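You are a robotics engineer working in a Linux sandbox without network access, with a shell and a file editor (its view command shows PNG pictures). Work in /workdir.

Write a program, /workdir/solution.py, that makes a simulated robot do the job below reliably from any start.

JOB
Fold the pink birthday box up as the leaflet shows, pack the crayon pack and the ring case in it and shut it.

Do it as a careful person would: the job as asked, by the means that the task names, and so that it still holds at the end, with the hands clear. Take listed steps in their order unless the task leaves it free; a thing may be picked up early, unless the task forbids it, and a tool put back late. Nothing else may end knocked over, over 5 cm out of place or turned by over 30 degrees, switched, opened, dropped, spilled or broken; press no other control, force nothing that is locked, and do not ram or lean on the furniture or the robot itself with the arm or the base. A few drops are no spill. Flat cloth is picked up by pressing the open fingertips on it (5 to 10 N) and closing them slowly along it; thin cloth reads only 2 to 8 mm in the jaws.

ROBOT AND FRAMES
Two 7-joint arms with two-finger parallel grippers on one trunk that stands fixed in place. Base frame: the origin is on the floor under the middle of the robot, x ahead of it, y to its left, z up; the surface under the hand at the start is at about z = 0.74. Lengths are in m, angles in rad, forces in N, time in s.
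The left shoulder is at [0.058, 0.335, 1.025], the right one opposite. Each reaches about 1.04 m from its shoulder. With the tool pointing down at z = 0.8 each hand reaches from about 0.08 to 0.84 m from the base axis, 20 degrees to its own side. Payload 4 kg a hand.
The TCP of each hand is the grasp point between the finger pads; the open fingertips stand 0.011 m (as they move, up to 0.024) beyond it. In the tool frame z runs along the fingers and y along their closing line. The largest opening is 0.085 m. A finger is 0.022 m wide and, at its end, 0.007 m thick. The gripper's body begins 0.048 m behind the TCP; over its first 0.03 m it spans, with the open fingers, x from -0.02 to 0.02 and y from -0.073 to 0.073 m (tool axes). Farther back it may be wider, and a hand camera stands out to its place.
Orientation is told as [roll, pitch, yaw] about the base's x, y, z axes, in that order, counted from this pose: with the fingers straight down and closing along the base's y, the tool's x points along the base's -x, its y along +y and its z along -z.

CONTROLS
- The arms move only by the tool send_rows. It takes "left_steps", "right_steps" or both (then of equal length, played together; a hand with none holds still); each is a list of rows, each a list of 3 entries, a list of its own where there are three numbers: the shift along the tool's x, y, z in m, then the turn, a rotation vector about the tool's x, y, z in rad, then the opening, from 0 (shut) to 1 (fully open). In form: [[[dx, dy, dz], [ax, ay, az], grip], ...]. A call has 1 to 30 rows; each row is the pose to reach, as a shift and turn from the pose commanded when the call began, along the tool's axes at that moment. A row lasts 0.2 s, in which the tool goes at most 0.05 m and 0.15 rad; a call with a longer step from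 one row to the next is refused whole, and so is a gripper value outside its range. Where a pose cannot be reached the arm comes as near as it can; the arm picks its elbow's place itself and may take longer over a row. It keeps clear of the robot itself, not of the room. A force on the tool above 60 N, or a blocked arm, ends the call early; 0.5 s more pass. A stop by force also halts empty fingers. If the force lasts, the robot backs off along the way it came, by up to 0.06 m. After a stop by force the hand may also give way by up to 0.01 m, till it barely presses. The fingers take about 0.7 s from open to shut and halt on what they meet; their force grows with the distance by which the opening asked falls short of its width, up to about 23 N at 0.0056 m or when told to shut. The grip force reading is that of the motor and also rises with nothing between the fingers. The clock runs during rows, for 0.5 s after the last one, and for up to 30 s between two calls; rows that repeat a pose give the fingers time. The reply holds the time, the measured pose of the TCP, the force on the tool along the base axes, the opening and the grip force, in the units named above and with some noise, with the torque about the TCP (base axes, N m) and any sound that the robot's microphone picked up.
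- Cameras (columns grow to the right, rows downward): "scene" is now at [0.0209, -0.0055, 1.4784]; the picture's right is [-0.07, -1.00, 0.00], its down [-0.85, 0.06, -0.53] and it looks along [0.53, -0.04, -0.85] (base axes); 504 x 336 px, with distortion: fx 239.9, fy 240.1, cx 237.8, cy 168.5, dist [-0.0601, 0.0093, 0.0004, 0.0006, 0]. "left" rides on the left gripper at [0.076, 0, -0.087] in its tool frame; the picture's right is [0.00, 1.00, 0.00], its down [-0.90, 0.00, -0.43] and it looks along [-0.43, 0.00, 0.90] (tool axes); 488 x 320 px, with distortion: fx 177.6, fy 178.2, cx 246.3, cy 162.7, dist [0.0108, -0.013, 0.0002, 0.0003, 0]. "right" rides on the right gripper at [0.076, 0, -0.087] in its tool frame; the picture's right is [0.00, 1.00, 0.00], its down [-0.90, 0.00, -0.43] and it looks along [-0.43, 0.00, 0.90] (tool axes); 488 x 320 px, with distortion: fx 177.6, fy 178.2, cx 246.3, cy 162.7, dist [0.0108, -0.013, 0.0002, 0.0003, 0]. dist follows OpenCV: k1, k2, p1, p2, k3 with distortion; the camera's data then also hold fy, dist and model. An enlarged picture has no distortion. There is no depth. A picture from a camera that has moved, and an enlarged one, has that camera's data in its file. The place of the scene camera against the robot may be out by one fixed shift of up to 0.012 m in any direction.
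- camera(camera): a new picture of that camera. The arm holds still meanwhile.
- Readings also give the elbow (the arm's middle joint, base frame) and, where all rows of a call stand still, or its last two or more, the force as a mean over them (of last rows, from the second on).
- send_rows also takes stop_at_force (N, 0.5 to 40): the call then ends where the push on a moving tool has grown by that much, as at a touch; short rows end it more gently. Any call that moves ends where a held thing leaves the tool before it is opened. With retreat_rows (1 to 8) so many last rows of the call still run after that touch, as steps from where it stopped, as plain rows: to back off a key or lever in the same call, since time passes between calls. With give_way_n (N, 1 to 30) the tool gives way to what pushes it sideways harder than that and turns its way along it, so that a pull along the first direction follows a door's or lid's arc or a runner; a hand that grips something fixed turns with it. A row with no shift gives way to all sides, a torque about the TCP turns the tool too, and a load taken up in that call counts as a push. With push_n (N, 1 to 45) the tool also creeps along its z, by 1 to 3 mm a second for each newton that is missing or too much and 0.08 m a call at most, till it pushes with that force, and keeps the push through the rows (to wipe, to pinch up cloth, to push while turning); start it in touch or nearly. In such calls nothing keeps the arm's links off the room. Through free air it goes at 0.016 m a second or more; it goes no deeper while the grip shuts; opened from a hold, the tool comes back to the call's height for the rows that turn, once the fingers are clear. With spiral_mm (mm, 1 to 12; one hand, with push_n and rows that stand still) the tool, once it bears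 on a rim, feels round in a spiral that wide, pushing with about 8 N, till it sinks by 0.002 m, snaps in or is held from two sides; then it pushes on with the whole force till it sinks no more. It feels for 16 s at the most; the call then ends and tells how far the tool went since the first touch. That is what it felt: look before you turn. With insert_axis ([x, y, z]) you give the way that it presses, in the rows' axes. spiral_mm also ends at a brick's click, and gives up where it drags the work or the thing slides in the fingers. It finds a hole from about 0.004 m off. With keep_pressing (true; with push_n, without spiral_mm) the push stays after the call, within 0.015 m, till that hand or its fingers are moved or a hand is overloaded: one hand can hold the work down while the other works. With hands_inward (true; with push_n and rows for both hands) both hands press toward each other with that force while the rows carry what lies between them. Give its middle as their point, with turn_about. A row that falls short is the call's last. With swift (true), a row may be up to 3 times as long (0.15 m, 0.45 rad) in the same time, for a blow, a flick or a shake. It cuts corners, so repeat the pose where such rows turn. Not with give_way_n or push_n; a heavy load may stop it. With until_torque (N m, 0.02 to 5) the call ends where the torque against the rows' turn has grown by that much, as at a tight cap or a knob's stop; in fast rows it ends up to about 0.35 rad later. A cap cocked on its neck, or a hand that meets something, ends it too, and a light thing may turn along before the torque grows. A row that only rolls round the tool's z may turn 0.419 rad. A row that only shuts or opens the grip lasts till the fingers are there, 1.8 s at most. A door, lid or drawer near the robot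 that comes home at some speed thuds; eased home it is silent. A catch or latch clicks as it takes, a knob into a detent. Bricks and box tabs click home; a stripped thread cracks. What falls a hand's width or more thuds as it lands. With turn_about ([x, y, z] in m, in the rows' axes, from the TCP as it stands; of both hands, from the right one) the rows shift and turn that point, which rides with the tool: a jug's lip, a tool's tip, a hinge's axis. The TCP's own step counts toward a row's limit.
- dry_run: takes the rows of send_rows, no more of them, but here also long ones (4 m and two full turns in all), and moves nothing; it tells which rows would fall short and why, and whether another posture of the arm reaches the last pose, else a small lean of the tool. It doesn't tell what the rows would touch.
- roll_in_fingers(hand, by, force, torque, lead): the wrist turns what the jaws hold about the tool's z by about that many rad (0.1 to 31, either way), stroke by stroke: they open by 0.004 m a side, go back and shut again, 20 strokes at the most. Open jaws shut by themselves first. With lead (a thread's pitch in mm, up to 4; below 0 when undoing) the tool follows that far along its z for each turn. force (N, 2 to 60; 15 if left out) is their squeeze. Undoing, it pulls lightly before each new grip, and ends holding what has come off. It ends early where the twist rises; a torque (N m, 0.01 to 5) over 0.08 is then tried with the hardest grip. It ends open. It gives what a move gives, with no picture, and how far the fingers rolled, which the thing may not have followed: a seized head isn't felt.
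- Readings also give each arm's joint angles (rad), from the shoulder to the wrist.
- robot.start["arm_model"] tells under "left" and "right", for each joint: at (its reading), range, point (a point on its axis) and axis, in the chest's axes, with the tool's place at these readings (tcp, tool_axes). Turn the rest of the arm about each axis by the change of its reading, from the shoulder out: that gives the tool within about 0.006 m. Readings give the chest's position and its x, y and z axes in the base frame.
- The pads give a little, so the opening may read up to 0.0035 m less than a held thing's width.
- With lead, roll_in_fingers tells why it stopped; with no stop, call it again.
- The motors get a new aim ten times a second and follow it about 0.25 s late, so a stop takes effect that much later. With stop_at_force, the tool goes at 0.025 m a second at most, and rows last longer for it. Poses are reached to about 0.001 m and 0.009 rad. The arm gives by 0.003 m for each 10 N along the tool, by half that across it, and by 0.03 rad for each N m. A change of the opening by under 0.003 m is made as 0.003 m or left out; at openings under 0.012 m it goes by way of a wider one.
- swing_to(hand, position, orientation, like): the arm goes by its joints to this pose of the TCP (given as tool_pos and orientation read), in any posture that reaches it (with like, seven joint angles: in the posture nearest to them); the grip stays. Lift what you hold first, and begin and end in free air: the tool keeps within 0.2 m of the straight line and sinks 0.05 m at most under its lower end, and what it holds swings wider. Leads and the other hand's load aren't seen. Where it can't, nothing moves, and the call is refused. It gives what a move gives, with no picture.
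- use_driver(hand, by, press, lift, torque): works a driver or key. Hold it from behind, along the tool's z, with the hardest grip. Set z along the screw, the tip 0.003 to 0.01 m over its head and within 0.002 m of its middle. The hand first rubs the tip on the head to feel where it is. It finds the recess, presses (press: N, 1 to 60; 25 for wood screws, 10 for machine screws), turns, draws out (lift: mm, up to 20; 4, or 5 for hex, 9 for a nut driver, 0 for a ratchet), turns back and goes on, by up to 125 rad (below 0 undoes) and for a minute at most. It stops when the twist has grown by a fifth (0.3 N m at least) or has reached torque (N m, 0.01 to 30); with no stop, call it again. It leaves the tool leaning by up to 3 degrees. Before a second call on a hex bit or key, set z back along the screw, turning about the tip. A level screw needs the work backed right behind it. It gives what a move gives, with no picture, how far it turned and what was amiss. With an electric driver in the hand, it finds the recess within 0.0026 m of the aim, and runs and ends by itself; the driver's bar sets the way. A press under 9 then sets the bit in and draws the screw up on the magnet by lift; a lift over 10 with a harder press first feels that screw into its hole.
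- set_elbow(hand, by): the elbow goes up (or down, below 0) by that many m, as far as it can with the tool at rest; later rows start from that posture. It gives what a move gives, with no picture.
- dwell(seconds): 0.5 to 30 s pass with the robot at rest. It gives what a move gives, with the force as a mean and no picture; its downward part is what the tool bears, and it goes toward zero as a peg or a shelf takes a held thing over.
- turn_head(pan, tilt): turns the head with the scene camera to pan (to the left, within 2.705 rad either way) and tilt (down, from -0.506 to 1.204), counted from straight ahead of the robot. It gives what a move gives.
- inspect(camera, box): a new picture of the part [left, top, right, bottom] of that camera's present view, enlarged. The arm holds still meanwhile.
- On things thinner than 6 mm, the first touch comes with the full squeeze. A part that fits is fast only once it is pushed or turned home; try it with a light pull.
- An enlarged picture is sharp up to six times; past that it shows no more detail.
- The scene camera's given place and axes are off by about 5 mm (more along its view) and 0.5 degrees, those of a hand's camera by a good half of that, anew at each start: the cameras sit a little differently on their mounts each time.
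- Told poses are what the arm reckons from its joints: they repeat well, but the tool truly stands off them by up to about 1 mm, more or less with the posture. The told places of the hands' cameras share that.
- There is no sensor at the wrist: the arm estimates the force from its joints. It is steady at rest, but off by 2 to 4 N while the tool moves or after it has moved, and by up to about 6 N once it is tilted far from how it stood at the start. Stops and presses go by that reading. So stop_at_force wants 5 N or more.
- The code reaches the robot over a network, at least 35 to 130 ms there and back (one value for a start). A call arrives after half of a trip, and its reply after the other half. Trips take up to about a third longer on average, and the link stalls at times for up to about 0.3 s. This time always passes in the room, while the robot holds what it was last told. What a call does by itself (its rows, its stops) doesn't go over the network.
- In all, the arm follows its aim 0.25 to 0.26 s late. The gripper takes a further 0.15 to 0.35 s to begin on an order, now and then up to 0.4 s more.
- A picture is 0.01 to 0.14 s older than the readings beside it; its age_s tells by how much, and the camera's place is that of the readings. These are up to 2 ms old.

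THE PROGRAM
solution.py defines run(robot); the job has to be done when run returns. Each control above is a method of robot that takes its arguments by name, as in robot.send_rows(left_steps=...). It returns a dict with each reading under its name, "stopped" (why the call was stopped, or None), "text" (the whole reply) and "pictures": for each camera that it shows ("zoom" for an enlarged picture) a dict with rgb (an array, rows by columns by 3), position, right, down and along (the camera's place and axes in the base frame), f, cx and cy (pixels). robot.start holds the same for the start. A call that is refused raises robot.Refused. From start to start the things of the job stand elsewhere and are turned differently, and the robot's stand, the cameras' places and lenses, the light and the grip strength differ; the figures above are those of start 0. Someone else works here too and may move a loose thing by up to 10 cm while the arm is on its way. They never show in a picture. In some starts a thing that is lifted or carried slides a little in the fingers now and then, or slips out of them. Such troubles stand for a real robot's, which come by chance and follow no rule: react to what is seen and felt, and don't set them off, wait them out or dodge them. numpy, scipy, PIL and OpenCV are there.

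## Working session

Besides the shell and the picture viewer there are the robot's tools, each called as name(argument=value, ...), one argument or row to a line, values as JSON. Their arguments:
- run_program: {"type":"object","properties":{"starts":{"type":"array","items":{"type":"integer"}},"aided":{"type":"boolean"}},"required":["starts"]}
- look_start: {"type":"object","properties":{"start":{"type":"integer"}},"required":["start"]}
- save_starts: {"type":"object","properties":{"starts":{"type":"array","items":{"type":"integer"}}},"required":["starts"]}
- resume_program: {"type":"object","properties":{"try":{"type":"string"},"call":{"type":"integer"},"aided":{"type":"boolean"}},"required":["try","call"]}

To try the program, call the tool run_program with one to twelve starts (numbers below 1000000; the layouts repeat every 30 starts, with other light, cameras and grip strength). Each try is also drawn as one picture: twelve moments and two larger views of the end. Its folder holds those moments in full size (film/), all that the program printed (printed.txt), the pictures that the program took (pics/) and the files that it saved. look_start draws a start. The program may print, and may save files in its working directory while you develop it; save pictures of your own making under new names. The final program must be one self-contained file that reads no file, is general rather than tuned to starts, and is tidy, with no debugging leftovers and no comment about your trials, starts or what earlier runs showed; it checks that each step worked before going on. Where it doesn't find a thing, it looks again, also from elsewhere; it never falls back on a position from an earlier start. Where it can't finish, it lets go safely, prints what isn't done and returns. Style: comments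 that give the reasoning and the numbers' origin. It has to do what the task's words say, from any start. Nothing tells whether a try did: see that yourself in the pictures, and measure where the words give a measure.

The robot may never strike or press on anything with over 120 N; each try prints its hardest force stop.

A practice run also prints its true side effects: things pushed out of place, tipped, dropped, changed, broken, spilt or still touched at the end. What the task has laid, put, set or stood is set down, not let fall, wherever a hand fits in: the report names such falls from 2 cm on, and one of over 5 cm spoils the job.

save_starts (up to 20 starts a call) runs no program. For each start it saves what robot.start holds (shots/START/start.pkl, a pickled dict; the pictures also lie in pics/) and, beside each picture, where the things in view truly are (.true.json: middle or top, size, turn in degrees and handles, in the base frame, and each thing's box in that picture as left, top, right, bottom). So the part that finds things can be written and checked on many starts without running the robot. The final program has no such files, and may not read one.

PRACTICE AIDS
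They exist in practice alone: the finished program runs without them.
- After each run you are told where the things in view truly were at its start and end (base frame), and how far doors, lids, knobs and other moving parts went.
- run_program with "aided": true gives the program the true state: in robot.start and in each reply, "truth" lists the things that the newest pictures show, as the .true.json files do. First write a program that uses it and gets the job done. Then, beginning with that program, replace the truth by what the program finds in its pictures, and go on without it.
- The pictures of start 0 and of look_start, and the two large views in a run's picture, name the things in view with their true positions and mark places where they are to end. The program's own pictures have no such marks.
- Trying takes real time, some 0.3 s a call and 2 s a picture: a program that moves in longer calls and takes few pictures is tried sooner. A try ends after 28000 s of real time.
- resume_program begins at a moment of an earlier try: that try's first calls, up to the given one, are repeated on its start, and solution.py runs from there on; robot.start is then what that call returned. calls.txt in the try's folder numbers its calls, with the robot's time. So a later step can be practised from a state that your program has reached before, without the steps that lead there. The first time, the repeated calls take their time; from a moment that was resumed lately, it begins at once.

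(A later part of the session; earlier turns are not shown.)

```bash
cd /workdir; wc -l src/*.py; cat build.sh; cat src/p6_job.py
```

```text
  100 src/dev.py
  163 src/p1_geom.py
  441 src/p2_vision.py
  175 src/p3_arms.py
  129 src/p4_eyes.py
   88 src/p5_plan.py
  600 src/p6_job.py
 1696 total
#!/bin/bash
# build.sh final | build.sh dev LAST [run call]
cd /workdir
first=1; : > solution.py
for f in src/p?_*.py; do [ $first = 1 ] || printf '\n\n' >> solution.py; first=0; cat $f >> solution.py; done
if [ "$1" = dev ]; then
  cat src/dev.py >> solution.py
  echo "LAST = ${2:-99}" >> solution.py
  if [ -n "$3" ]; then echo "RESUME = ('$3', $4)" >> solution.py; else echo "RESUME = None" >> solution.py; fi
fi
python -m py_compile solution.py && wc -l solution.py
# --------------------------------------------------------------------- the job

OVER = 70.0         # fingertips wait at this height, just over the walls, for a last look
PRESS = 12.0        # the arm gives nearly 2 N a mm, so this much overtravel holds with 20 N
BITE = 9.0          # overtravel against a cut edge: some 10 N, twice what the crease resists with
LIFT = (3, 8, 14, 20, 27, 35, 42)   # angles by which a flat panel is lifted, gently at first
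FRONT_X = 6.0       # the right hand works here, in the gap between the front ears
ELASTIC = 8.0       # a crease bent by less than this springs back wholly

# The angle at which a raised panel is to stay, the least that will do, and the most that it is bent.
SIDE_BEND = (90, 80, 158)   # stops at 150, where the ears meet the floor
WING_BEND = (95, 88, 178)   # leaning in, the wings find their way between the sides
FLAP_BEND = (56, 45, 104)   # well short of square, so that its spring holds the lid shut

# How the front and the lid stand when they hold, and when they have sprung back from there.
LOCKED = {"front wall": 90, "wall top": 79, "inner wall": 101,
          "left side": 89, "right side": 89, "left front ear": 90, "right front ear": 90}
CREASED = {"front wall": 46, "wall top": 10, "inner wall": 42}
ROLLED = {"front wall": 52, "wall top": 40, "inner wall": 70}
SHUT = {"back wall": 88, "lid": 92, "flap": 88, "right wing": 91}
SPRUNG_LID = {"back wall": 51, "lid": 46, "flap": 55}

# Where the things go, in the box frame, and the hand's yaws there. The pack lies across the
# floor's right half; the case is held front to back, so that no finger comes between them.
BERTHS = {"crayon pack": (25, 4, (90, 270)), "ring case": (-36, 3, (0, 180))}


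def box_pose(hand, x, y, z, across=False, lean=(0, 0), opening=0.0, finger=None, low=False):
    """A pose in the box frame.

    The fingers close along X with the camera toward the lid or, if `across`, along Y with the
    camera on the hand's own side. The point given is the middle of the fingertips; with
    `finger`, the inner edge of the tip on that side; with `low`, z is that of the lowest corner.
    """
    pose = vec(x, y, z, 270 - 90 * SIGN[hand] * across, *lean, opening)
    axes = tool_axes(pose)
    if finger is not None:
        pose[:3] -= axes[:, 1] * np.sign(axes[:2, 1] @ finger) * opening / 2
    if low:     # a fingertip is 22 wide and 7 thick
        pose[2] += 10 * abs(axes[2, 0]) + (opening / 2 + 7) * abs(axes[2, 1])
    return pose


def holding_pose(hand, x, y, z=2 * HALF_CARD, lean=20, back=0):
    """Shut fingers on the card, the wrist leaning out of the other hand's way."""
    return box_pose(hand, x, y, z, True, (SIGN[hand] * lean, back), low=True)


class Edge:
    """Poses of a hand at the free edge of a panel that hinges on the table."""

    def __init__(self, name, hand, where):
        _, self.out, outline = PANELS[name]
        self.hand = hand
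        self.length = np.ptp(outline @ self.out)
        self.hinge = self.out * (outline[0] @ self.out) + np.abs(self.out[::-1]) * where

    def finger(self, away, z, angle=0):
        """The outer fingertip so far from the crease.

        A slight lean keeps the inner finger off the card; as the panel goes over, it closes up.
        """
        lean, opening = np.interp(angle, (80, 130), (3.5, 20)), np.interp(angle, (65, 100), (FULL, 30))
        return box_pose(self.hand, *self.hinge + self.out * away, z, bool(self.out[1]), self.out * lean, opening, self.out)

    def behind(self, angle):
        """The fingertip on the panel's outer face. It rises with the edge, which would jam if it slid."""
        if angle >= 85:
            return self.finger(*(self.length - 11) * heading(angle) + HALF_CARD * vec(sin(angle), 1 - cos(angle)), angle)
        away = self.length * cos(angle) + HALF_CARD * sin(angle) - np.interp(angle, (25, 75), (7, 0))
        return self.finger(away, max(3, self.length * sin(angle) - 9.5), angle)

    def push(self, angle, end):
        """From beside a panel that stands at `angle`, under it and on to `end`."""
        angles = np.append(np.arange(max(18, angle - 15), end, 9), end)
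        return [shifted(self.behind(angles[0]), *7 * self.out)] + [self.behind(each) for each in angles]


def near_finger(y, z, opening, lean=0):
    """The right hand astride the front wall, between the tabs, by its outer fingertip."""
    return box_pose("right", FRONT_X, y, z, True, (0, -lean), opening, (0, -1))


def far_finger(y, z, opening, lean=0):
    return box_pose("right", FRONT_X, y, z, True, (0, -lean), opening, (0, 1))


def waits(pose, seconds):
    return [pose] * int(5 * seconds)


class Job:
    def __init__(self, robot):
        self.arms = Arms(robot)
        self.eyes = Eyes(self.arms)
        self.table = self.workplace = None
        self.loose = list(SIZES)
        self.is_rolled = False      # whether the inner wall has been bent right over
        self.is_flush = False       # whether the lid last went right down under the fingers
        # The share of a bend that a crease keeps differs from card to card. Too high a
        # first guess bends too little, which a second pass mends.
        self.kept = 0.8

    def steps(self):
        yield "finding the things", self.survey
        # The first side is raised where the blank lies, so it is the one nearer the robot.
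        for hand in HANDS if self.eyes.state["yaw"] > -90 else HANDS[::-1]:
            yield f"raising the {hand} side", lambda: self.raise_panel(f"{hand} side", hand, 0, *SIDE_BEND)
        for hand in HANDS:
            yield f"folding the {hand} ears in", lambda: self.fold_ears(hand)
        yield "standing the sides upright", self.square_sides
        yield "raising and locking the front wall", self.fold_front
        for hand in HANDS:
            yield f"raising the {hand} wing", lambda: self.raise_panel(f"{hand} wing", hand, 193, *WING_BEND)
        yield "raising the lid's flap", lambda: self.raise_panel("flap", "right", 25, *FLAP_BEND)
        for name in SIZES:
            yield f"packing the {name}", lambda: self.pack(name)
        yield "shutting the lid", self.shut_lid

    # ---- common means

    def angle(self, crease):
        return self.eyes.state[crease]

    def move(self, paths, **options):
        self.arms.move(paths, self.eyes.frame, **options)

    def approach(self, poses, over=OVER):
        """Bring the hands over these poses and check that nobody has moved the box meanwhile."""
        self.move({hand: [at_height(pose, max(over, CLEAR)), at_height(pose, over)] for hand, pose in poses.items()})
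        self.eyes.confirm()

    def hold_and_reach(self, holder, hold, start, over=OVER):
        """One hand presses the box down at `hold`; the other comes down to `start`."""
        worker = OTHER[holder]
        self.approach({holder: hold, worker: start}, over)
        self.move({holder: [shifted(hold, z=10)], worker: [shifted(start, z=12)]}, step=20)
        self.move({holder: [shifted(hold, z=-PRESS)], worker: [start] * 2}, step=7)

    def repeat(self, act, is_done, tries=4):
        """Act until a look with the hands clear shows the step done."""
        reason = "it did not take"
        for _ in range(tries):
            if is_done():
                return
            try:
                act()
            except Trouble as trouble:
                reason = str(trouble)
                print(f"Trying again: {reason}.")
            self.arms.withdraw()
        if not is_done():
            raise GiveUp(reason)

    def bend_for(self, rest, most):
        """How far to bend a crease for it to spring back to `rest`."""
        return min(rest / self.kept + ELASTIC, most)

    # ---- getting ready

    def survey(self):
        self.arms.call("turn_head", pan=0, tilt=HEAD_TILT)
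        for hand in HANDS:
            self.arms.swing_to_rest(hand)
        self.eyes.calibrate()
        places = {name: self.eyes.find(name) for name in SIZES}
        things = panel_corners(self.eyes.state) + [thing_corners(*each) for each in places.items()]
        self.table = table_map(self.eyes.scene, self.eyes.state, map_of(things))
        self.workplace = choose_workplace(self.eyes.state, places, self.table)

    def is_at_workplace(self):
        return (np.abs(self.eyes.frame - self.workplace) < (20, 20, 5)).all()

    def make_room(self):
        """Have no loose thing in the way, and the box at its workplace once it has a wall to take it by."""
        places, obstacles = {}, []

        def is_ready():
            for name in self.loose:
                place = self.eyes.spot(self.eyes.scene, name)
                places[name] = self.eyes.find(name) if place is None else place
            room = room_needed(self.eyes.state, self.workplace)
            obstacles[:] = [(name, cells_taken(room, places, name)) for name in places
                            if is_in_the_way(name, places[name], room)]
            return not obstacles and (self.is_at_workplace() or not self.handle())

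        def clear():
            if not obstacles:
                return self.shift_box()
            name, taken = obstacles[0]
            _, grip, goal = parking(name, places[name], taken, self.table)
            if grip is None:
                raise GiveUp(f"there is no free place for the {name}")
            self.carry(name, places[name], grip, goal)

        self.repeat(clear, lambda: self.eyes.measure() or is_ready(), tries=7)

    def handle(self):
        """The hand and its pose astride a wall that stands, above the things in the box; or None."""
        if self.angle("front wall") > 80:   # here the hand's camera keeps clear of a raised lid
            return "right", box_pose("right", 0, 3.4 - WALL_Y, 34, True, opening=36)
        hand = min(HANDS, key=lambda hand: abs(self.angle(f"{hand} side") - 90))
        s, angle = SIGN[hand], self.angle(f"{hand} side")
        if angle < 60:
            return None
        return hand, box_pose(hand, s * (SIDE_X + 33 * cos(angle)), 0, 34, lean=(s * (90 - angle), 0), opening=36)

    def shift_box(self):
        """Pinch a wall and slide the box to its workplace."""
        (hand, astride), start = self.handle(), self.eyes.frame
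        pinch = opened(astride, 0)
        self.approach({hand: astride})
        self.move({hand: [astride] + waits(pinch, 1)}, step=12)
        if not 1.2 < self.arms.width(hand) < 12:
            raise Trouble("the fingers did not close on the box's wall")
        self.arms.move({hand: [in_base(pinch, start + (self.workplace - start) * t) for t in np.linspace(0, 1, 8)]},
                       step=12, turn=4)
        self.eyes.state = posed(self.eyes.state, self.workplace)
        self.move({hand: waits(astride, 1)})

    def carry(self, name, place, grip, goal):
        """Take a thing, carry it just high enough and set it down with the hand at `goal`."""
        hand, yaw, lean = grip
        length, width, _, _ = SIZES[name]
        start = grip_pose(name, place, yaw, lean)
        self.arms.move({hand: [at_height(start, CLEAR), at_height(start, OVER)]})
        place = self.eyes.refind(name, place, hand)
        start = grip_pose(name, place, nearest(place[2], yaw, 90 if length == width else 180), lean)
        self.lower(hand, start)
        # Asking for 6 less than the width gives the full squeeze.
        start, goal = opened(start, width - 6), opened(goal, width - 6)
        self.arms.move({hand: waits(start, 1)})
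        if abs(self.arms.width(hand) - width) > 4:
            raise Trouble(f"the fingers did not close on the {name}")
        height = start[2] + (RIM + 12 if max(self.angle(f"{side} side") for side in HANDS) > 20 else 20)
        try:
            self.arms.move({hand: [at_height(start, height), at_height(goal, height)]}, step=20, carrying=True)
            if not self.arms.is_holding(hand):
                raise Trouble(f"the {name} slipped out of the fingers")
            self.lower(hand, shifted(goal, z=-1))
        except Trouble:
            if self.arms.is_holding(hand):
                self.arms.move({hand: [at_height(self.arms.pose[hand], height), at_height(start, height)]}, step=20)
                self.lower(hand, shifted(start, z=-1))
            raise
        self.arms.move({hand: waits(opened(self.arms.pose[hand], width + 7), 0.8)})

    def lower(self, hand, pose):
        """Straight down, ending at a touch; a thing that has slid in the fingers touches a little early."""
        self.arms.move({hand: [at_height(pose, self.arms.pose[hand][2])]}, step=15, carrying=True)
        self.arms.move({hand: [pose]}, step=5, carrying=True, exact=False, stop_at_force=12)
        if self.arms.pose[hand][2] > pose[2] + 12:
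            raise Trouble("something was in the hand's way")

    # ---- folding

    def raise_panel(self, name, hand, where, rest, least, most):
        """Fold a flat panel up at `where` along its crease, so that it stays at about `rest`."""
        bends = []

        def is_up():
            self.eyes.measure(*carried_by([name]))
            if bends and 0.4 < self.angle(name) / (bends[-1] - ELASTIC) < 0.9 and bends[-1] < 145:
                self.kept = self.angle(name) / (bends[-1] - ELASTIC)
            return self.angle(name) >= least or (bends and bends[-1] >= most and self.angle(name) > least - 15)

        def act():
            self.make_room()
            end = max([self.bend_for(rest, most)] + [min(bend + 8, most) for bend in bends])
            hold = holding_pose(OTHER[hand], -35 * SIGN[hand], FLAP_Y - 75 if name == "flap" else where)
            self.bend_panel(name, hand, where, end, hold, BITE + len(bends))
            bends.append(end)

        self.repeat(act, is_up)

    def bend_panel(self, name, hand, where, end, hold, bite):
        """While the other hand holds, lift a panel's edge, get behind it and push it over to `end`."""
        edge = Edge(name, hand, where)
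        length = edge.length
        is_flat = self.angle(name) < 12
        push = edge.push(self.angle(name), end)
        # The fingertip is set on the table itself, to be sure that it is below the card's top.
        self.hold_and_reach(OTHER[hand], hold, edge.finger(length + 7, -1.2) if is_flat else push[0])
        if is_flat:
            # Pushed against the cut edge, the pad lifts it by friction; the crease then keeps a gap.
< truncated lines 306-351 >
...in np.arange(first, end, 12)]
                + waits(behind(end), 2.5) + [behind(a) for a in np.arange(end - 20, self.kept * end - 30, -15)])

    def square_sides(self):
        """Folding the ears pushes the sides out a little; both hands press them back at once."""
        def outside(hand, x):
            return box_pose(hand, SIGN[hand] * x, 0, 38, True, (SIGN[hand] * 4, 0))

        def are_upright():
            self.eyes.measure(*(f"{hand} side" for hand in HANDS))
            return min(self.angle(f"{hand} side") for hand in HANDS) > (72 if pressed else 86)

        def act():
            self.make_room()
            self.approach({hand: outside(hand, 125) for hand in HANDS})
            self.move({hand: [outside(hand, 125)] for hand in HANDS}, step=15)
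            self.move({hand: waits(outside(hand, SIDE_X + 11.5), 1.2) + [outside(hand, 110)] for hand in HANDS}, step=8)
            pressed.append(True)

        pressed = []
        self.repeat(act, are_upright)

    def fold_front(self):
        def is_locked():
            if not self.is_rolled:
                self.eyes.measure("front wall", "inner wall", outcomes=({}, CREASED))
                return False
            # Unlocked, the wall springs back. It is seen edge on, so the tabs' click counts too.
            self.eyes.measure("front wall", outcomes=(LOCKED, ROLLED))
            stands = self.angle("front wall") > (65 if self.arms.clicks > clicks else 80)
            self.eyes.state.update(LOCKED if stands else ROLLED)
            return stands

        def act():
            self.make_room()
            if self.angle("front wall") > 25:
                self.lock_front()
            else:
                self.raise_front()

        clicks = self.arms.clicks
        self.repeat(act, is_locked, tries=8)

    def raise_front(self):
        """Pinch the inner wall, draw the front wall up by it and crease both so that they stay up."""
        def work(*poses, step=10):
            self.move({"right": poses}, step=step)

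        def pressed(lean):
            """The pinch drives the inner wall's crease down on the table, and leans about it."""
            return near_finger(-122.5 + 13 * sin(lean), HALF_CARD + 13 * cos(lean) - PRESS, 0, -lean)

        edge, hold = Edge("inner wall", "right", FRONT_X), holding_pose("left", 0, 44, back=12)
        roll = sum(map(self.angle, ROLL))
        if roll < 12:
            lift = [edge.finger(INNER_WALL + 7, -1.2)] + waits(edge.finger(INNER_WALL - BITE, -1.2), 0.4)
            lift += [near_finger(*inner_wall_point(0, a, INNER_WALL - BITE, HALF_CARD, 0.5), FULL, 3.5) for a in LIFT]
        else:
            lift = edge.push(roll, 50)
        self.hold_and_reach("left", hold, lift[0])
        work(*lift, *(near_finger(y, z, FULL, 3.5) for y, z in ((-147, 35), (-137, 37), (-126, 36))), step=8)
        work(*(near_finger(-126, 26, opening) for opening in np.linspace(FULL, 8, 14)), *waits(near_finger(-122.5, 26, 0), 1))
        if not 1.5 < self.arms.width("right") < 6:
            raise Trouble("the fingers did not close on the inner wall")
        # Of the two creases at the wall top, the weaker takes nearly all the roll. Were that the
        # outer one, the inner wall would jam on the floor; so the inner one is worked first.
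        work(pressed(0), step=4)
        aside = holding_pose("left", -130, 60, CLEAR)
        self.move({"left": [at_height(hold, 90), aside]}, step=25)
        self.move({"right": waits(pressed(38), 3)}, turn=3)
        self.move({"right": [pressed(0)]}, turn=5)
        self.move({"left": [at_height(hold, 90), shifted(hold, z=10)]}, step=25)
        self.move({"left": [shifted(hold, z=-PRESS)]}, step=7)
        work(*(near_finger(*inner_wall_point(a, 90 - a, 13 + a / 13), 0) for a in range(0, 91, 10)), *waits(near_finger(-63, 79, 0), 3))
        # The fingers open and the outer one tips the inner wall in over the ears.
        work(*waits(near_finger(-63, 79, 12), 0.6),
             *(near_finger(*inner_wall_point(90, 5, 24, HALF_CARD), opening) for opening in (20, 28, 36, 44)))
        rolls = [near_finger(*inner_wall_point(90, roll, 30, HALF_CARD), 44) for roll in range(20, 121, 10)]
        work(*rolls, *waits(rolls[-1], 3), step=6)
        work(*(near_finger(*inner_wall_point(*angles, 30, HALF_CARD), 44)
               for angles in ((90, 90), (80, 70), (60, 60), (40, 50), (30, 40))), near_finger(-135, CLEAR, 44), step=15)

    def lock_front(self):
        """Roll the inner wall over the ears, squeeze it to the front wall and press its tabs home."""
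        def work(*poses, step=10):
            self.move({"right": poses}, step=step)

        def back_of_far(wall, roll, along, lean):
            return far_finger(*inner_wall_point(wall, roll, along, HALF_CARD) - 7 * heading(lean), 36, lean)

        hold = holding_pose("left", 0, 44, back=12)
        rolls = ((90, 32, 15), (105, 32, 12), (120, 31, 8), (135, 28, 4), (150, 22, 0), (165, 16, 0))
        if self.is_rolled:
            # The inner wall lies over the ears already; the outer finger sets the front wall up.
            self.hold_and_reach("left", hold, near_finger(-109, 32, 70, 3.5))
            work(*(near_finger(*inner_wall_point(wall, 0, -WALL_TOP, HALF_CARD) - (0, 9), 70, 3.5) for wall in range(50, 91, 10)),
                 near_finger(-68, 44, 70, 20), near_finger(-68, 44, 34, 20), step=6)
            rolls = rolls[2:]
        else:
            # The inner finger rolls it over, while the lean keeps the outer one outside the front wall.
            self.hold_and_reach("left", hold, far_finger(-137, 70, 36), 120)
            work(*(back_of_far(*each) for each in ((50, 65, 26, 4), (70, 70, 26, 12), (85, 80, 26, 20), (90, 90, 30, 20))),
                 step=6)
        for roll, opening, lean in rolls:
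            work(*waits(far_finger(*inner_wall_point(90, roll, 26, HALF_CARD, 0.5), opening, lean), 0.6))
            if self.arms.lag("right") > 12:     # twice what the creases push it back by
                raise Trouble("the inner wall caught on the ears")
        self.is_rolled = True
        clicks, top = self.arms.clicks, holding_pose("left", -60, -62, RIM, 30)
        # The walls with the ears between them are 9.7 thick. The fingers only just close on
        # that, for a squeeze would keep the inner wall from sliding down into its slots.
        for opening in (9.2, 7.5, 10.2):
            work(*waits(far_finger(-63.1 + opening / 2, 26.6, opening), 1.4))
            if self.arms.width("right") > 15:
                break
            if self.arms.pose["left"][2] < RIM:
                self.move({"left": [at_height(hold, 25), at_height(hold, 90), shifted(top, z=30)]}, step=20)
            self.move({"left": [shifted(top, z=12)]})
            for deeper in (2, 8, 13, 18):   # some 13, 24, 34 and 44 N
                if self.arms.clicks == clicks:
                    self.move({"left": waits(shifted(top, z=-deeper), 0.6)}, step=4)
            self.move({"left": [shifted(top, z=20)]}, step=8)
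            if self.arms.clicks > clicks:
                break
            work(*waits(far_finger(-55.6, 26.6, 15), 1))
        work(*waits(far_finger(-43, 26.6, 40), 1))

    # ---- packing

    def pack(self, name):
        x, y, yaws = BERTHS[name]

        def is_in():
            self.eyes.measure()
            corners = thing_corners(name, self.eyes.find(name))[:, :2] - self.eyes.frame[:2]
            return (np.abs(corners @ planar(self.eyes.frame[2])) < (SIDE_X, WALL_Y)).all()

        def act():
            if not self.is_at_workplace():
                self.make_room()
            place, frame = self.eyes.find(name), self.eyes.frame
            berth = vec(*frame[:2] + planar(frame[2]) @ (x, y), 0, 2 * HALF_CARD)
            for _, hand, yaw, lean in grips(name, place, self.table):
                for goal in sorted((grip_pose(name, berth, frame[2] + each, lean) for each in yaws),
                                   key=lambda goal: abs(goal[YAW] - 180 + 30 * SIGN[hand])):
                    if within_reach(hand, goal):
                        return self.carry(name, place, (hand, yaw, lean), goal)
            raise GiveUp(f"the {name} is out of reach")

        self.repeat(act, is_in, tries=6)
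        self.loose.remove(name)

    # ---- shutting

    def shut_lid(self):
        def lid_angle():
            return self.angle("back wall") + self.angle("lid")

        def is_shut():
            self.eyes.measure("back wall", "lid", outcomes=({}, SPRUNG_LID, SHUT))
            # The walls hide a shut lid's outline, and it reads up to 10 degrees short.
            return self.is_flush and self.angle("back wall") > 80 and lid_angle() > 166

        def act():
            if lid_angle() > 155:   # only a flap that is tucked in holds the lid this low
                return self.press_lid()
            self.make_room()
            self.raise_lid()
            self.tuck_flap()
            self.press_lid()

        self.repeat(act, is_shut)

    def raise_lid(self):
        """Bring the back wall upright and the lid most of the way over, wings between the sides."""
        def behind(point, lean, x, aside=15):
            """The narrow side of the shut fingers against this point."""
            return box_pose("right", x, *point + 11 * heading(-lean), lean=(aside, lean))

        corner = holding_pose("left", -70, -65, RIM, 30)
        is_flat = self.angle("back wall") < 15
        start = box_pose("right", 45, 104, 25, True) if is_flat else behind(vec(248, 32), 18, 0)
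        self.approach({"left": corner, "right": start}, CLEAR + 40 * is_flat)
        self.move({"left": [shifted(corner, z=12)], "right": [shifted(start, z=35)]}, step=20)
        self.move({"left": [shifted(corner, z=-8)], "right": [start]}, step=9)
        if is_flat:
            # An ear that was nudged out stays over the back wall and jams it; a tap sends it back.
            tap = [start, shifted(start, y=-33), start, shifted(start, z=45)]
            self.move({"right": tap + [shifted(pose, x=-90) for pose in tap[::-1]] + [shifted(tap[-1], x=-90)]}, step=15)
            self.lift_lid()
            self.move({"right": [behind(vec(190, 160), 0, 40), behind(vec(254, 140), 10, 0), behind(vec(249, 38), 18, 0)]})
        if self.angle("lid") < 15:
            # The push moves down toward the crease, so that the wall rises before the lid turns:
            # else the wings would jam on the back ears. It keeps in line with the holding hand.
            path = [behind(lid_point(wall, lid, LID + HALF_CARD) - 30 * heading(90 - lean), lean, 0)
                    for wall, lid, lean in ((30, 3, 20), (43, 5, 22))]
            pushes = ((55, 7, 94, 25, -15), (64, 10, 75, 25, -30), (73, 10, 50, 25, -50), (83, 10, 35, 25, -50),
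                      (90, 15, 32, 25, -50), (90, 30, 32, 22, -50), (90, 45, 32, 18, -50))
        else:   # a lid that was bent before would give way, so the wall itself is pushed
            path = [behind(vec(150, 15), 25, -30)]
            pushes = [(wall, 0, -6, 25, -50) for wall in range(20, 91, 10)] + [(90, 40, 15, 20, -50)]
        path += [behind(lid_point(wall, lid, along), lean, x, 15 if wall < 80 else 8)
                 for wall, lid, along, lean, x in (*pushes, (90, 60, 32, 15, -50))]
        self.move({"right": path}, step=7, turn=4, stop_at_force=20)    # it takes some 6 N unless it jams

    def lift_lid(self):
        """Lifted by a wing, the back wall keeps a bend that lets the fingers in under the lid."""
        def on_wing(wall, opening, above=20, lid=None):
            lid = np.interp(wall, (0, 63), (bent, 0)) if lid is None else lid
            return box_pose("right", WING_X, *lid_point(wall, lid, 75, -above), lean=(0, 15 - wall - lid), opening=opening)

        bent = max(self.angle("lid"), 0)
        self.move({"right": [at_height(on_wing(0, 36, 80), CLEAR + bent), on_wing(0, 36, 80), on_wing(0, 36, 55)]})
        self.move({"right": [on_wing(0, 36)] + waits(on_wing(0, 0), 1)}, step=9)
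        if not 1.2 < self.arms.width("right") < 6:
            raise Trouble("the fingers did not close on the wing")
        self.move({"right": [on_wing(a, 0) for a in range(3, 64, 6)] + waits(on_wing(63, 0), 2)}, step=15)
        self.move({"right": [on_wing(a, 0, lid=0) for a in (56, 48, 40, 34)] + waits(on_wing(34, 36, lid=0), 0.8)
                   + [on_wing(34, 36, 70, 0)]}, step=15)

    def tuck_flap(self):
        """The right hand holds box and lid at the lid's crease; the left one guides the flap in."""
        def on_crease(lid, along=8, deeper=0):
            """The flat of the fingertips on the lid; leaning them turns it."""
            return shifted(box_pose("right", -50, *lid_point(90, lid, along), lean=(0, 90 - lid)), z=-deeper)

        def guide(y, z):
            return box_pose("left", -30, y - 11, z)

        def behind_flap(angle):
            y, z = lid_point(90, 62, LID, 0) + FLAP * heading(152 + angle)
            return guide(y - HALF_CARD, max(z - 10, RIM + 4))

        self.move({"right": [on_crease(62, 20, -1), on_crease(62)]}, step=5)
        self.move({"right": [on_crease(62, deeper=12)]}, step=4)
        first = self.angle("flap")
        self.move({"left": [holding_pose("left", -70, -65, RIM + 8, 30), box_pose("left", -75, -120, 80, True, (-20, 0)),
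                            shifted(behind_flap(first), y=-20)]}, step=15)
        self.move({"left": [behind_flap(a) for a in np.linspace(first, 101, 7)]}, step=4)
        # The flap's edge slides down the guide and in behind the inner wall, whose face is at -58.
        self.move({"right": [on_crease(lid, deeper=15) for lid in (66, 70, 74, 78)], "left": [guide(-56, RIM + 4)]},
                  step=3, turn=1)
        self.move({"left": [guide(-80, RIM + 8), guide(-80, CLEAR)]}, step=15)

    def press_lid(self):
        """Press the lid's front down flush; friction on the flap keeps it where it is left."""
        top = holding_pose("left", -15, -32, RIM - 2.5, 15, -15)
        self.move({"left": [at_height(top, CLEAR), shifted(top, z=30)]}, step=15)
        self.move({"left": [top]}, step=3)
        # The back wall settles outward when the right hand lets go, so the left one stays till then.
        self.arms.move({"right": [shifted(self.arms.pose["right"], z=30)]}, step=3)
        self.move({"left": waits(top, 2)})
        self.is_flush = self.arms.lag("left") < 4.5
        self.move({"left": [shifted(top, z=20)]}, step=5)


def run(robot):
    job = Job(robot)
    steps = job.steps()
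    for what, step in steps:
        try:
            step()
        except (GiveUp, Trouble) as failure:
            print(f"Not done: {', '.join([what] + [later for later, _ in steps])}. Reason: {failure}.")
            try:
                job.arms.withdraw()
            except (GiveUp, Trouble) as trouble:
                print(f"The hands could not be drawn back: {trouble}.")
            return
    print("The box is folded, packed and shut.")
```

```bash
cd /workdir; cat src/p1_geom.py src/p3_arms.py
```

```text
"""Fold the pink mailer box as its leaflet shows, pack two things in it and shut it.

The leaflet's order: both sides up, the four ears in, the front wall up and its
inner wall rolled in till the tabs click, the lid's wings and flap up, and the
lid shut with wings and flap inside. The things go in before the lid is shut.

Lengths are in mm and angles in degrees, except at the robot's interface.
The box frame has its origin on the table under the middle of the box's floor,
X to the box's right, Y toward its lid and z up.
"""
import re

import cv2
import numpy as np
from scipy.optimize import least_squares
from scipy.spatial.transform import Rotation

TABLE = 740.0                       # height of the table top, from the job's description
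HANDS = ("left", "right")
SIGN = {"left": -1, "right": 1}     # the side of the box (X) that a hand works on
OTHER = {"left": "right", "right": "left"}


class Trouble(Exception):
    """A step did not go as meant; the caller may look again and repeat it."""


class GiveUp(Exception):
    """A step failed for good."""


def vec(*values):
    return np.array(values, float)


def sin(degrees):
    return np.sin(np.radians(degrees))


def cos(degrees):
    return np.cos(np.radians(degrees))


def heading(degrees):
    return vec(cos(degrees), sin(degrees))


def rotation(x, y, z):
    """Matrix of a rotation vector given in degrees."""
    return Rotation.from_rotvec([x, y, z], degrees=True).as_matrix()


def planar(degrees):
    return rotation(0, 0, degrees)[:2, :2]


def nearest(angle, to, period=360):
    """The angle that equals `angle` up to `period` and lies nearest `to`."""
    return to + (angle - to + period / 2) % period - period / 2


# ------------------------------------------------------------------ the things

# Length, width and height of the things to pack, and the radius of their corners.
SIZES = {"crayon pack": (92, 55, 17, 0), "ring case": (50, 50, 26, 4)}

# The die-cut, measured in enlarged pictures of the flat blank.
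HALF_CARD = 1.5                     # the card is 3 thick and hinges at its middle
SIDE_X, WALL_Y = 81.5, 66.5         # creases round the floor
WALL = 51.2                         # height of the walls between their creases
EAR_Y = 63.2                        # creases of the ears
WALL_TOP, INNER_WALL = 6.8, 48.6    # the two panels that roll over the front ears
LID, FLAP, WING = 122.8, 42.5, 43.0
WING_X = 77.0                       # creases of the wings
LID_Y = WALL_Y + WALL               # crease of the lid in the flat blank
FLAP_Y = LID_Y + LID
RIM = WALL + 2 * HALF_CARD          # height of the folded front wall


def die_cut():
    """Each panel's parent, the way it points from its crease, and its convex outline.

    An outline begins with the two ends of the crease that joins it to its parent.
    """
    def strip(y0, y1, x0, x1):
        return [(-x0, y0), (x0, y0), (x1, y1), (-x1, y1)]

    top = -WALL_Y - WALL
    inner = top - WALL_TOP
    panels = {
        "floor": (None, (0, 1), strip(-WALL_Y, WALL_Y, SIDE_X, SIDE_X)),
        "front wall": ("floor", (0, -1), strip(-WALL_Y, top, 82.5, 82.5)),
        "wall top": ("front wall", (0, -1), strip(top, inner, 82.5, 82.5)),
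        "inner wall": ("wall top", (0, -1), strip(inner, inner - INNER_WALL, 79, 76)),
        "back wall": ("floor", (0, 1), strip(WALL_Y, LID_Y, 82, 82)),
        "lid": ("back wall", (0, 1), strip(LID_Y, FLAP_Y, WING_X, WING_X)),
        "flap": ("lid", (0, 1), strip(FLAP_Y, FLAP_Y + FLAP, 71.5, 60.5)),
    }
    rim = SIDE_X + WALL
    side = [(SIDE_X, -EAR_Y), (SIDE_X, EAR_Y), (rim, EAR_Y), (rim, -EAR_Y)]
    front = [(84.5, -EAR_Y), (130.8, -EAR_Y), (130.8, -104), (121, -122), (84.5, -122)]
    back = [(84.5, EAR_Y), (130.8, EAR_Y), (130.8, 100), (121, 120.3), (84.5, 120.3)]
    wing = [(WING_X, 122), (WING_X, 234), (120, 217), (120, 169), (105, 140), (95, 130), (87, 125)]
    for hand, s in SIGN.items():
        for name, parent, out, outline in (("side", "floor", (s, 0), side),
                                           ("front ear", f"{hand} side", (0, -1), front),
                                           ("back ear", f"{hand} side", (0, 1), back),
                                           ("wing", "lid", (s, 0), wing)):
            panels[f"{hand} {name}"] = (parent, out, [(s * x, y) for x, y in outline])
    return {name: (parent, vec(*out), np.array(outline, float))
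            for name, (parent, out, outline) in panels.items()}


PANELS = die_cut()
CREASES = list(PANELS)[1:]
ROLL = ("wall top", "inner wall")


def panel_frames(state):
    """Axes and origin of each panel's copy of the flat blank's frame, in the base frame.

    `state` holds the box's x, y and yaw and, under each panel's name, its crease's angle.
    """
    frames = {}
    for name, (parent, out, outline) in PANELS.items():
        if parent is None:
            frames[name] = rotation(0, 0, state["yaw"]), vec(state["x"], state["y"], TABLE + HALF_CARD)
            continue
        axes, origin = frames[parent]
        fold = rotation(out[1] * state[name], -out[0] * state[name], 0)
        hinge = vec(*outline[0], 0)
        frames[name] = axes @ fold, origin + axes @ (hinge - fold @ hinge)
    return (np.array([axes for axes, _ in frames.values()]),
            np.array([origin for _, origin in frames.values()]))


def panel_corners(state):
    return [outline @ axes[:, :2].T + origin
            for (_, _, outline), axes, origin in zip(PANELS.values(), *panel_frames(state))]


def carried_by(names):
    """The named panels and all that hang on them."""
    found = set(names)
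    for name, (parent, _, _) in PANELS.items():
        if parent in found:
            found.add(name)
    return found


def lid_point(wall, lid, along, above=HALF_CARD):
    """(Y, z) of the point `along` the lid from its crease and `above` its middle, outward."""
    return (vec(WALL_Y, HALF_CARD) + WALL * heading(wall)
            + along * heading(wall + lid) + above * heading(wall + lid - 90))


def inner_wall_point(wall, roll, along, above=0.0, share=0.2):
    """(Y, z) of a point on the inner wall; the wall top's crease takes `share` of `roll`."""
    point = (vec(WALL_Y, HALF_CARD) + WALL * heading(wall) + WALL_TOP * heading(wall + roll * share)
             + along * heading(wall + roll) + above * heading(wall + roll - 90))
    return point * (-1, 1)


# ------------------------------------------------------------------------ arms

# A pose is seven numbers: the middle of the fingertips (x, y, height over the table), the
# hand's yaw, how far its wrist leans toward x and toward y, and the opening. A frame is
# an x, y and yaw on the table. At yaw 180 the hand's camera is on the side of +x.
YAW, LEAN, OPENING = 3, slice(4, 6), 6
BASE = vec(0, 0, 0)
FULL = 85.0                         # largest opening
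DOWN = np.diag([-1.0, 1.0, -1.0])   # the tool's axes at orientation zero
CLEAR = 110.0                       # fingertips at this height pass over the open box
ARM_POSTURE = [-0.87, 0.43, -1.0, 2.01, 0.46, 0.93, -0.37]    # at rest: elbow up and out, last joint mid-range


def finger_length(opening):
    """How far the fingertips stand beyond the TCP: 11 when open, 24 when shut, on an arc."""
    return np.sqrt(57.5 ** 2 - (opening / 2 - 5.6) ** 2) - 33


def tool_axes(pose):
    return rotation(-pose[5], pose[4], 0) @ rotation(0, 0, pose[YAW]) @ DOWN


def tool_point(pose):
    return pose[:3] + (0, 0, TABLE) - tool_axes(pose)[:, 2] * finger_length(pose[OPENING])


def in_base(pose, frame):
    turn = planar(frame[2])
    return vec(*(frame[:2] + turn @ pose[:2]), pose[2], pose[YAW] + frame[2], *(turn @ pose[LEAN]), pose[OPENING])


def shifted(pose, x=0.0, y=0.0, z=0.0):
    return pose + (x, y, z, 0, 0, 0, 0)


def at_height(pose, z):
    return shifted(pose, z=z - pose[2])


def opened(pose, opening):
    return vec(*pose[:OPENING], opening)


def rest_pose(hand):
    """Beside the work and out of the scene camera's way."""
    return vec(400, -SIGN[hand] * 370, 150, 180, 0, 0, 0)


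def within_reach(hand, pose):
    """The wrist is 310 behind the TCP; the elbow lets it be 265 to 715 from the shoulder.

    The last joint's range gives the range of yaws. Both are taken with a margin,
    and the hand keeps off the side where the other one rests.
    """
    wrist = tool_point(pose) - 310 * tool_axes(pose)[:, 2]
    span = np.linalg.norm(wrist - (58, -SIGN[hand] * 335, 1025))
    return 295 < span < 690 and 20 < pose[YAW] < 270 and SIGN[hand] * pose[1] < 170


def rows_between(start, poses, step, turn):
    """Poses along the path, at most `step` mm and `turn` degrees apart."""
    rows = []
    for pose in poses:
        change = pose - start
        way = max(np.linalg.norm(change[:3]), 1.05 * np.linalg.norm(tool_point(pose) - tool_point(start)))
        count = int(np.ceil(max(1, way / step, np.linalg.norm(change[3:6]) / turn, abs(change[OPENING]) / 20)))
        rows += [start + change * (i + 1) / count for i in range(count)]
        start = pose
    return rows


class Arms:
    """Moves the hands along paths of poses and keeps the pose last commanded."""

    def __init__(self, robot):
        self.robot = robot
        self.reading = robot.start
        self.clicks = 0
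        self.pose = {hand: vec(0, 0, 0, 0, 0, 0, min(self.width(hand), FULL)) for hand in HANDS}
        self.pose = {hand: self.measured(hand) for hand in HANDS}

    def call(self, control, **arguments):
        try:
            reply = getattr(self.robot, control)(**arguments)
        except self.robot.Refused as refusal:
            raise Trouble(f"{control} was refused: {refusal}") from None
        self.reading = {**self.reading, **reply}
        self.clicks += str(reply.get("heard")).count("click")
        return reply

    def width(self, hand):
        return 1000 * self.reading[f"{hand}_width"]

    def is_holding(self, hand):
        return self.width(hand) > self.pose[hand][OPENING] + 2

    def measured(self, hand):
        """The pose as read, with the opening as commanded."""
        last = self.pose[hand]
        axes = Rotation.from_euler("xyz", self.reading[f"{hand}_orientation"]).as_matrix() @ DOWN
        tips = 1000 * np.array(self.reading[f"{hand}_tool_pos"]) + axes[:, 2] * finger_length(last[OPENING])
        lean = -np.degrees(axes[:2, 2] / np.sinc(np.arccos(min(-axes[2, 2], 1)) / np.pi))
        turned = rotation(lean[1], -lean[0], 0) @ axes @ DOWN
        yaw = nearest(np.degrees(np.arctan2(turned[1, 0], turned[0, 0])), last[YAW])
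        return vec(*tips - (0, 0, TABLE), yaw, *lean, last[OPENING])

    def lag(self, hand):
        """How far the fingertips are held off their commanded place."""
        return np.linalg.norm((self.measured(hand) - self.pose[hand])[:3])

    def swing_to_rest(self, hand):
        pose = opened(rest_pose(hand), self.pose[hand][OPENING])
        self.call("swing_to", hand=hand, position=(tool_point(pose) / 1000).tolist(), like=ARM_POSTURE,
                  orientation=Rotation.from_matrix(tool_axes(pose) @ DOWN).as_euler("xyz").tolist())
        self.pose[hand] = pose

    def steps(self, hand, rows):
        point, axes = tool_point(self.pose[hand]), tool_axes(self.pose[hand])
        return [[(axes.T @ (tool_point(row) - point) / 1000).tolist(),
                 Rotation.from_matrix(axes.T @ tool_axes(row)).as_rotvec().tolist(),
                 float(np.clip(row[OPENING] / FULL, 0, 1))] for row in rows]

    def move(self, paths, frame=BASE, step=35.0, turn=7.5, carrying=False, exact=True, **options):
        """Play the hands' paths together; a row of at most `step` mm lasts 0.2 s.

        Unless `exact`, the move just ends where it is stopped or runs out of reach.
        """
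        rows = {hand: rows_between(self.pose[hand], [in_base(pose, frame) for pose in path], step, turn)
                for hand, path in paths.items()}
        for _ in range(20):
            count = max(map(len, rows.values()))
            if not count:
                return
            rows = {hand: path + path[-1:] * (count - len(path)) for hand, path in rows.items()}
            reply = self.call("send_rows", **options,
                              **{f"{hand}_steps": self.steps(hand, path[:30]) for hand, path in rows.items()})
            short = any("approached" in key for key in reply)
            if not reply["stopped"] and not short:
                self.pose.update({hand: path[:30][-1] for hand, path in rows.items()})
                rows = {hand: path[30:] for hand, path in rows.items()}
                continue
            # After a stop or a row that fell short, both hands go on from where they stand.
            rows = {hand: rows.get(hand, [self.pose[hand]] * count) for hand in HANDS}
            self.pose = {hand: self.measured(hand) for hand in HANDS}
            is_lost = "held thing" in (reply["stopped"] or "")
            if not exact and not is_lost:
                return
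            if carrying or not is_lost:
                raise Trouble(reply["stopped"] or "a pose was out of reach")
            # Card that slides off a finger reads as a lost load, and is no reason to end a fold.
            done = int(re.search(r"row (\d+)", reply["stopped"]).group(1)) - 1
            lead = {}
            for hand, path in rows.items():
                self.pose[hand][OPENING] = path[done][OPENING]
                self.pose[hand] = self.measured(hand)
                lead[hand] = rows_between(self.pose[hand], [path[done]], 8, turn)
            count = max(map(len, lead.values()))
            rows = {hand: lead[hand] + lead[hand][-1:] * (count - len(lead[hand])) + path[done + 1:]
                    for hand, path in rows.items()}
        raise Trouble("the arms were stopped again and again")

    def withdraw(self):
        """Let go, rise straight up and go to rest."""
        holding = {hand: [opened(pose, min(self.width(hand) + 20, FULL))] * 4
                   for hand, pose in self.pose.items() if self.is_holding(hand)}
        if holding:
            self.move(holding)
        self.move({hand: [at_height(pose, max(pose[2], CLEAR))] for hand, pose in self.pose.items()}, exact=False)
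        if min(pose[2] for pose in self.pose.values()) < CLEAR - 30:
            raise GiveUp("a hand cannot rise")
        self.move({hand: [rest_pose(hand)] for hand in HANDS}, step=45, exact=False)
        # Left to itself an elbow wanders from move to move, till it hides the table or a joint runs out.
        for hand in HANDS:
            if np.abs(np.subtract(self.reading[f"{hand}_joint angles"], ARM_POSTURE)[:4]).max() > 0.3:
                self.swing_to_rest(hand)
```

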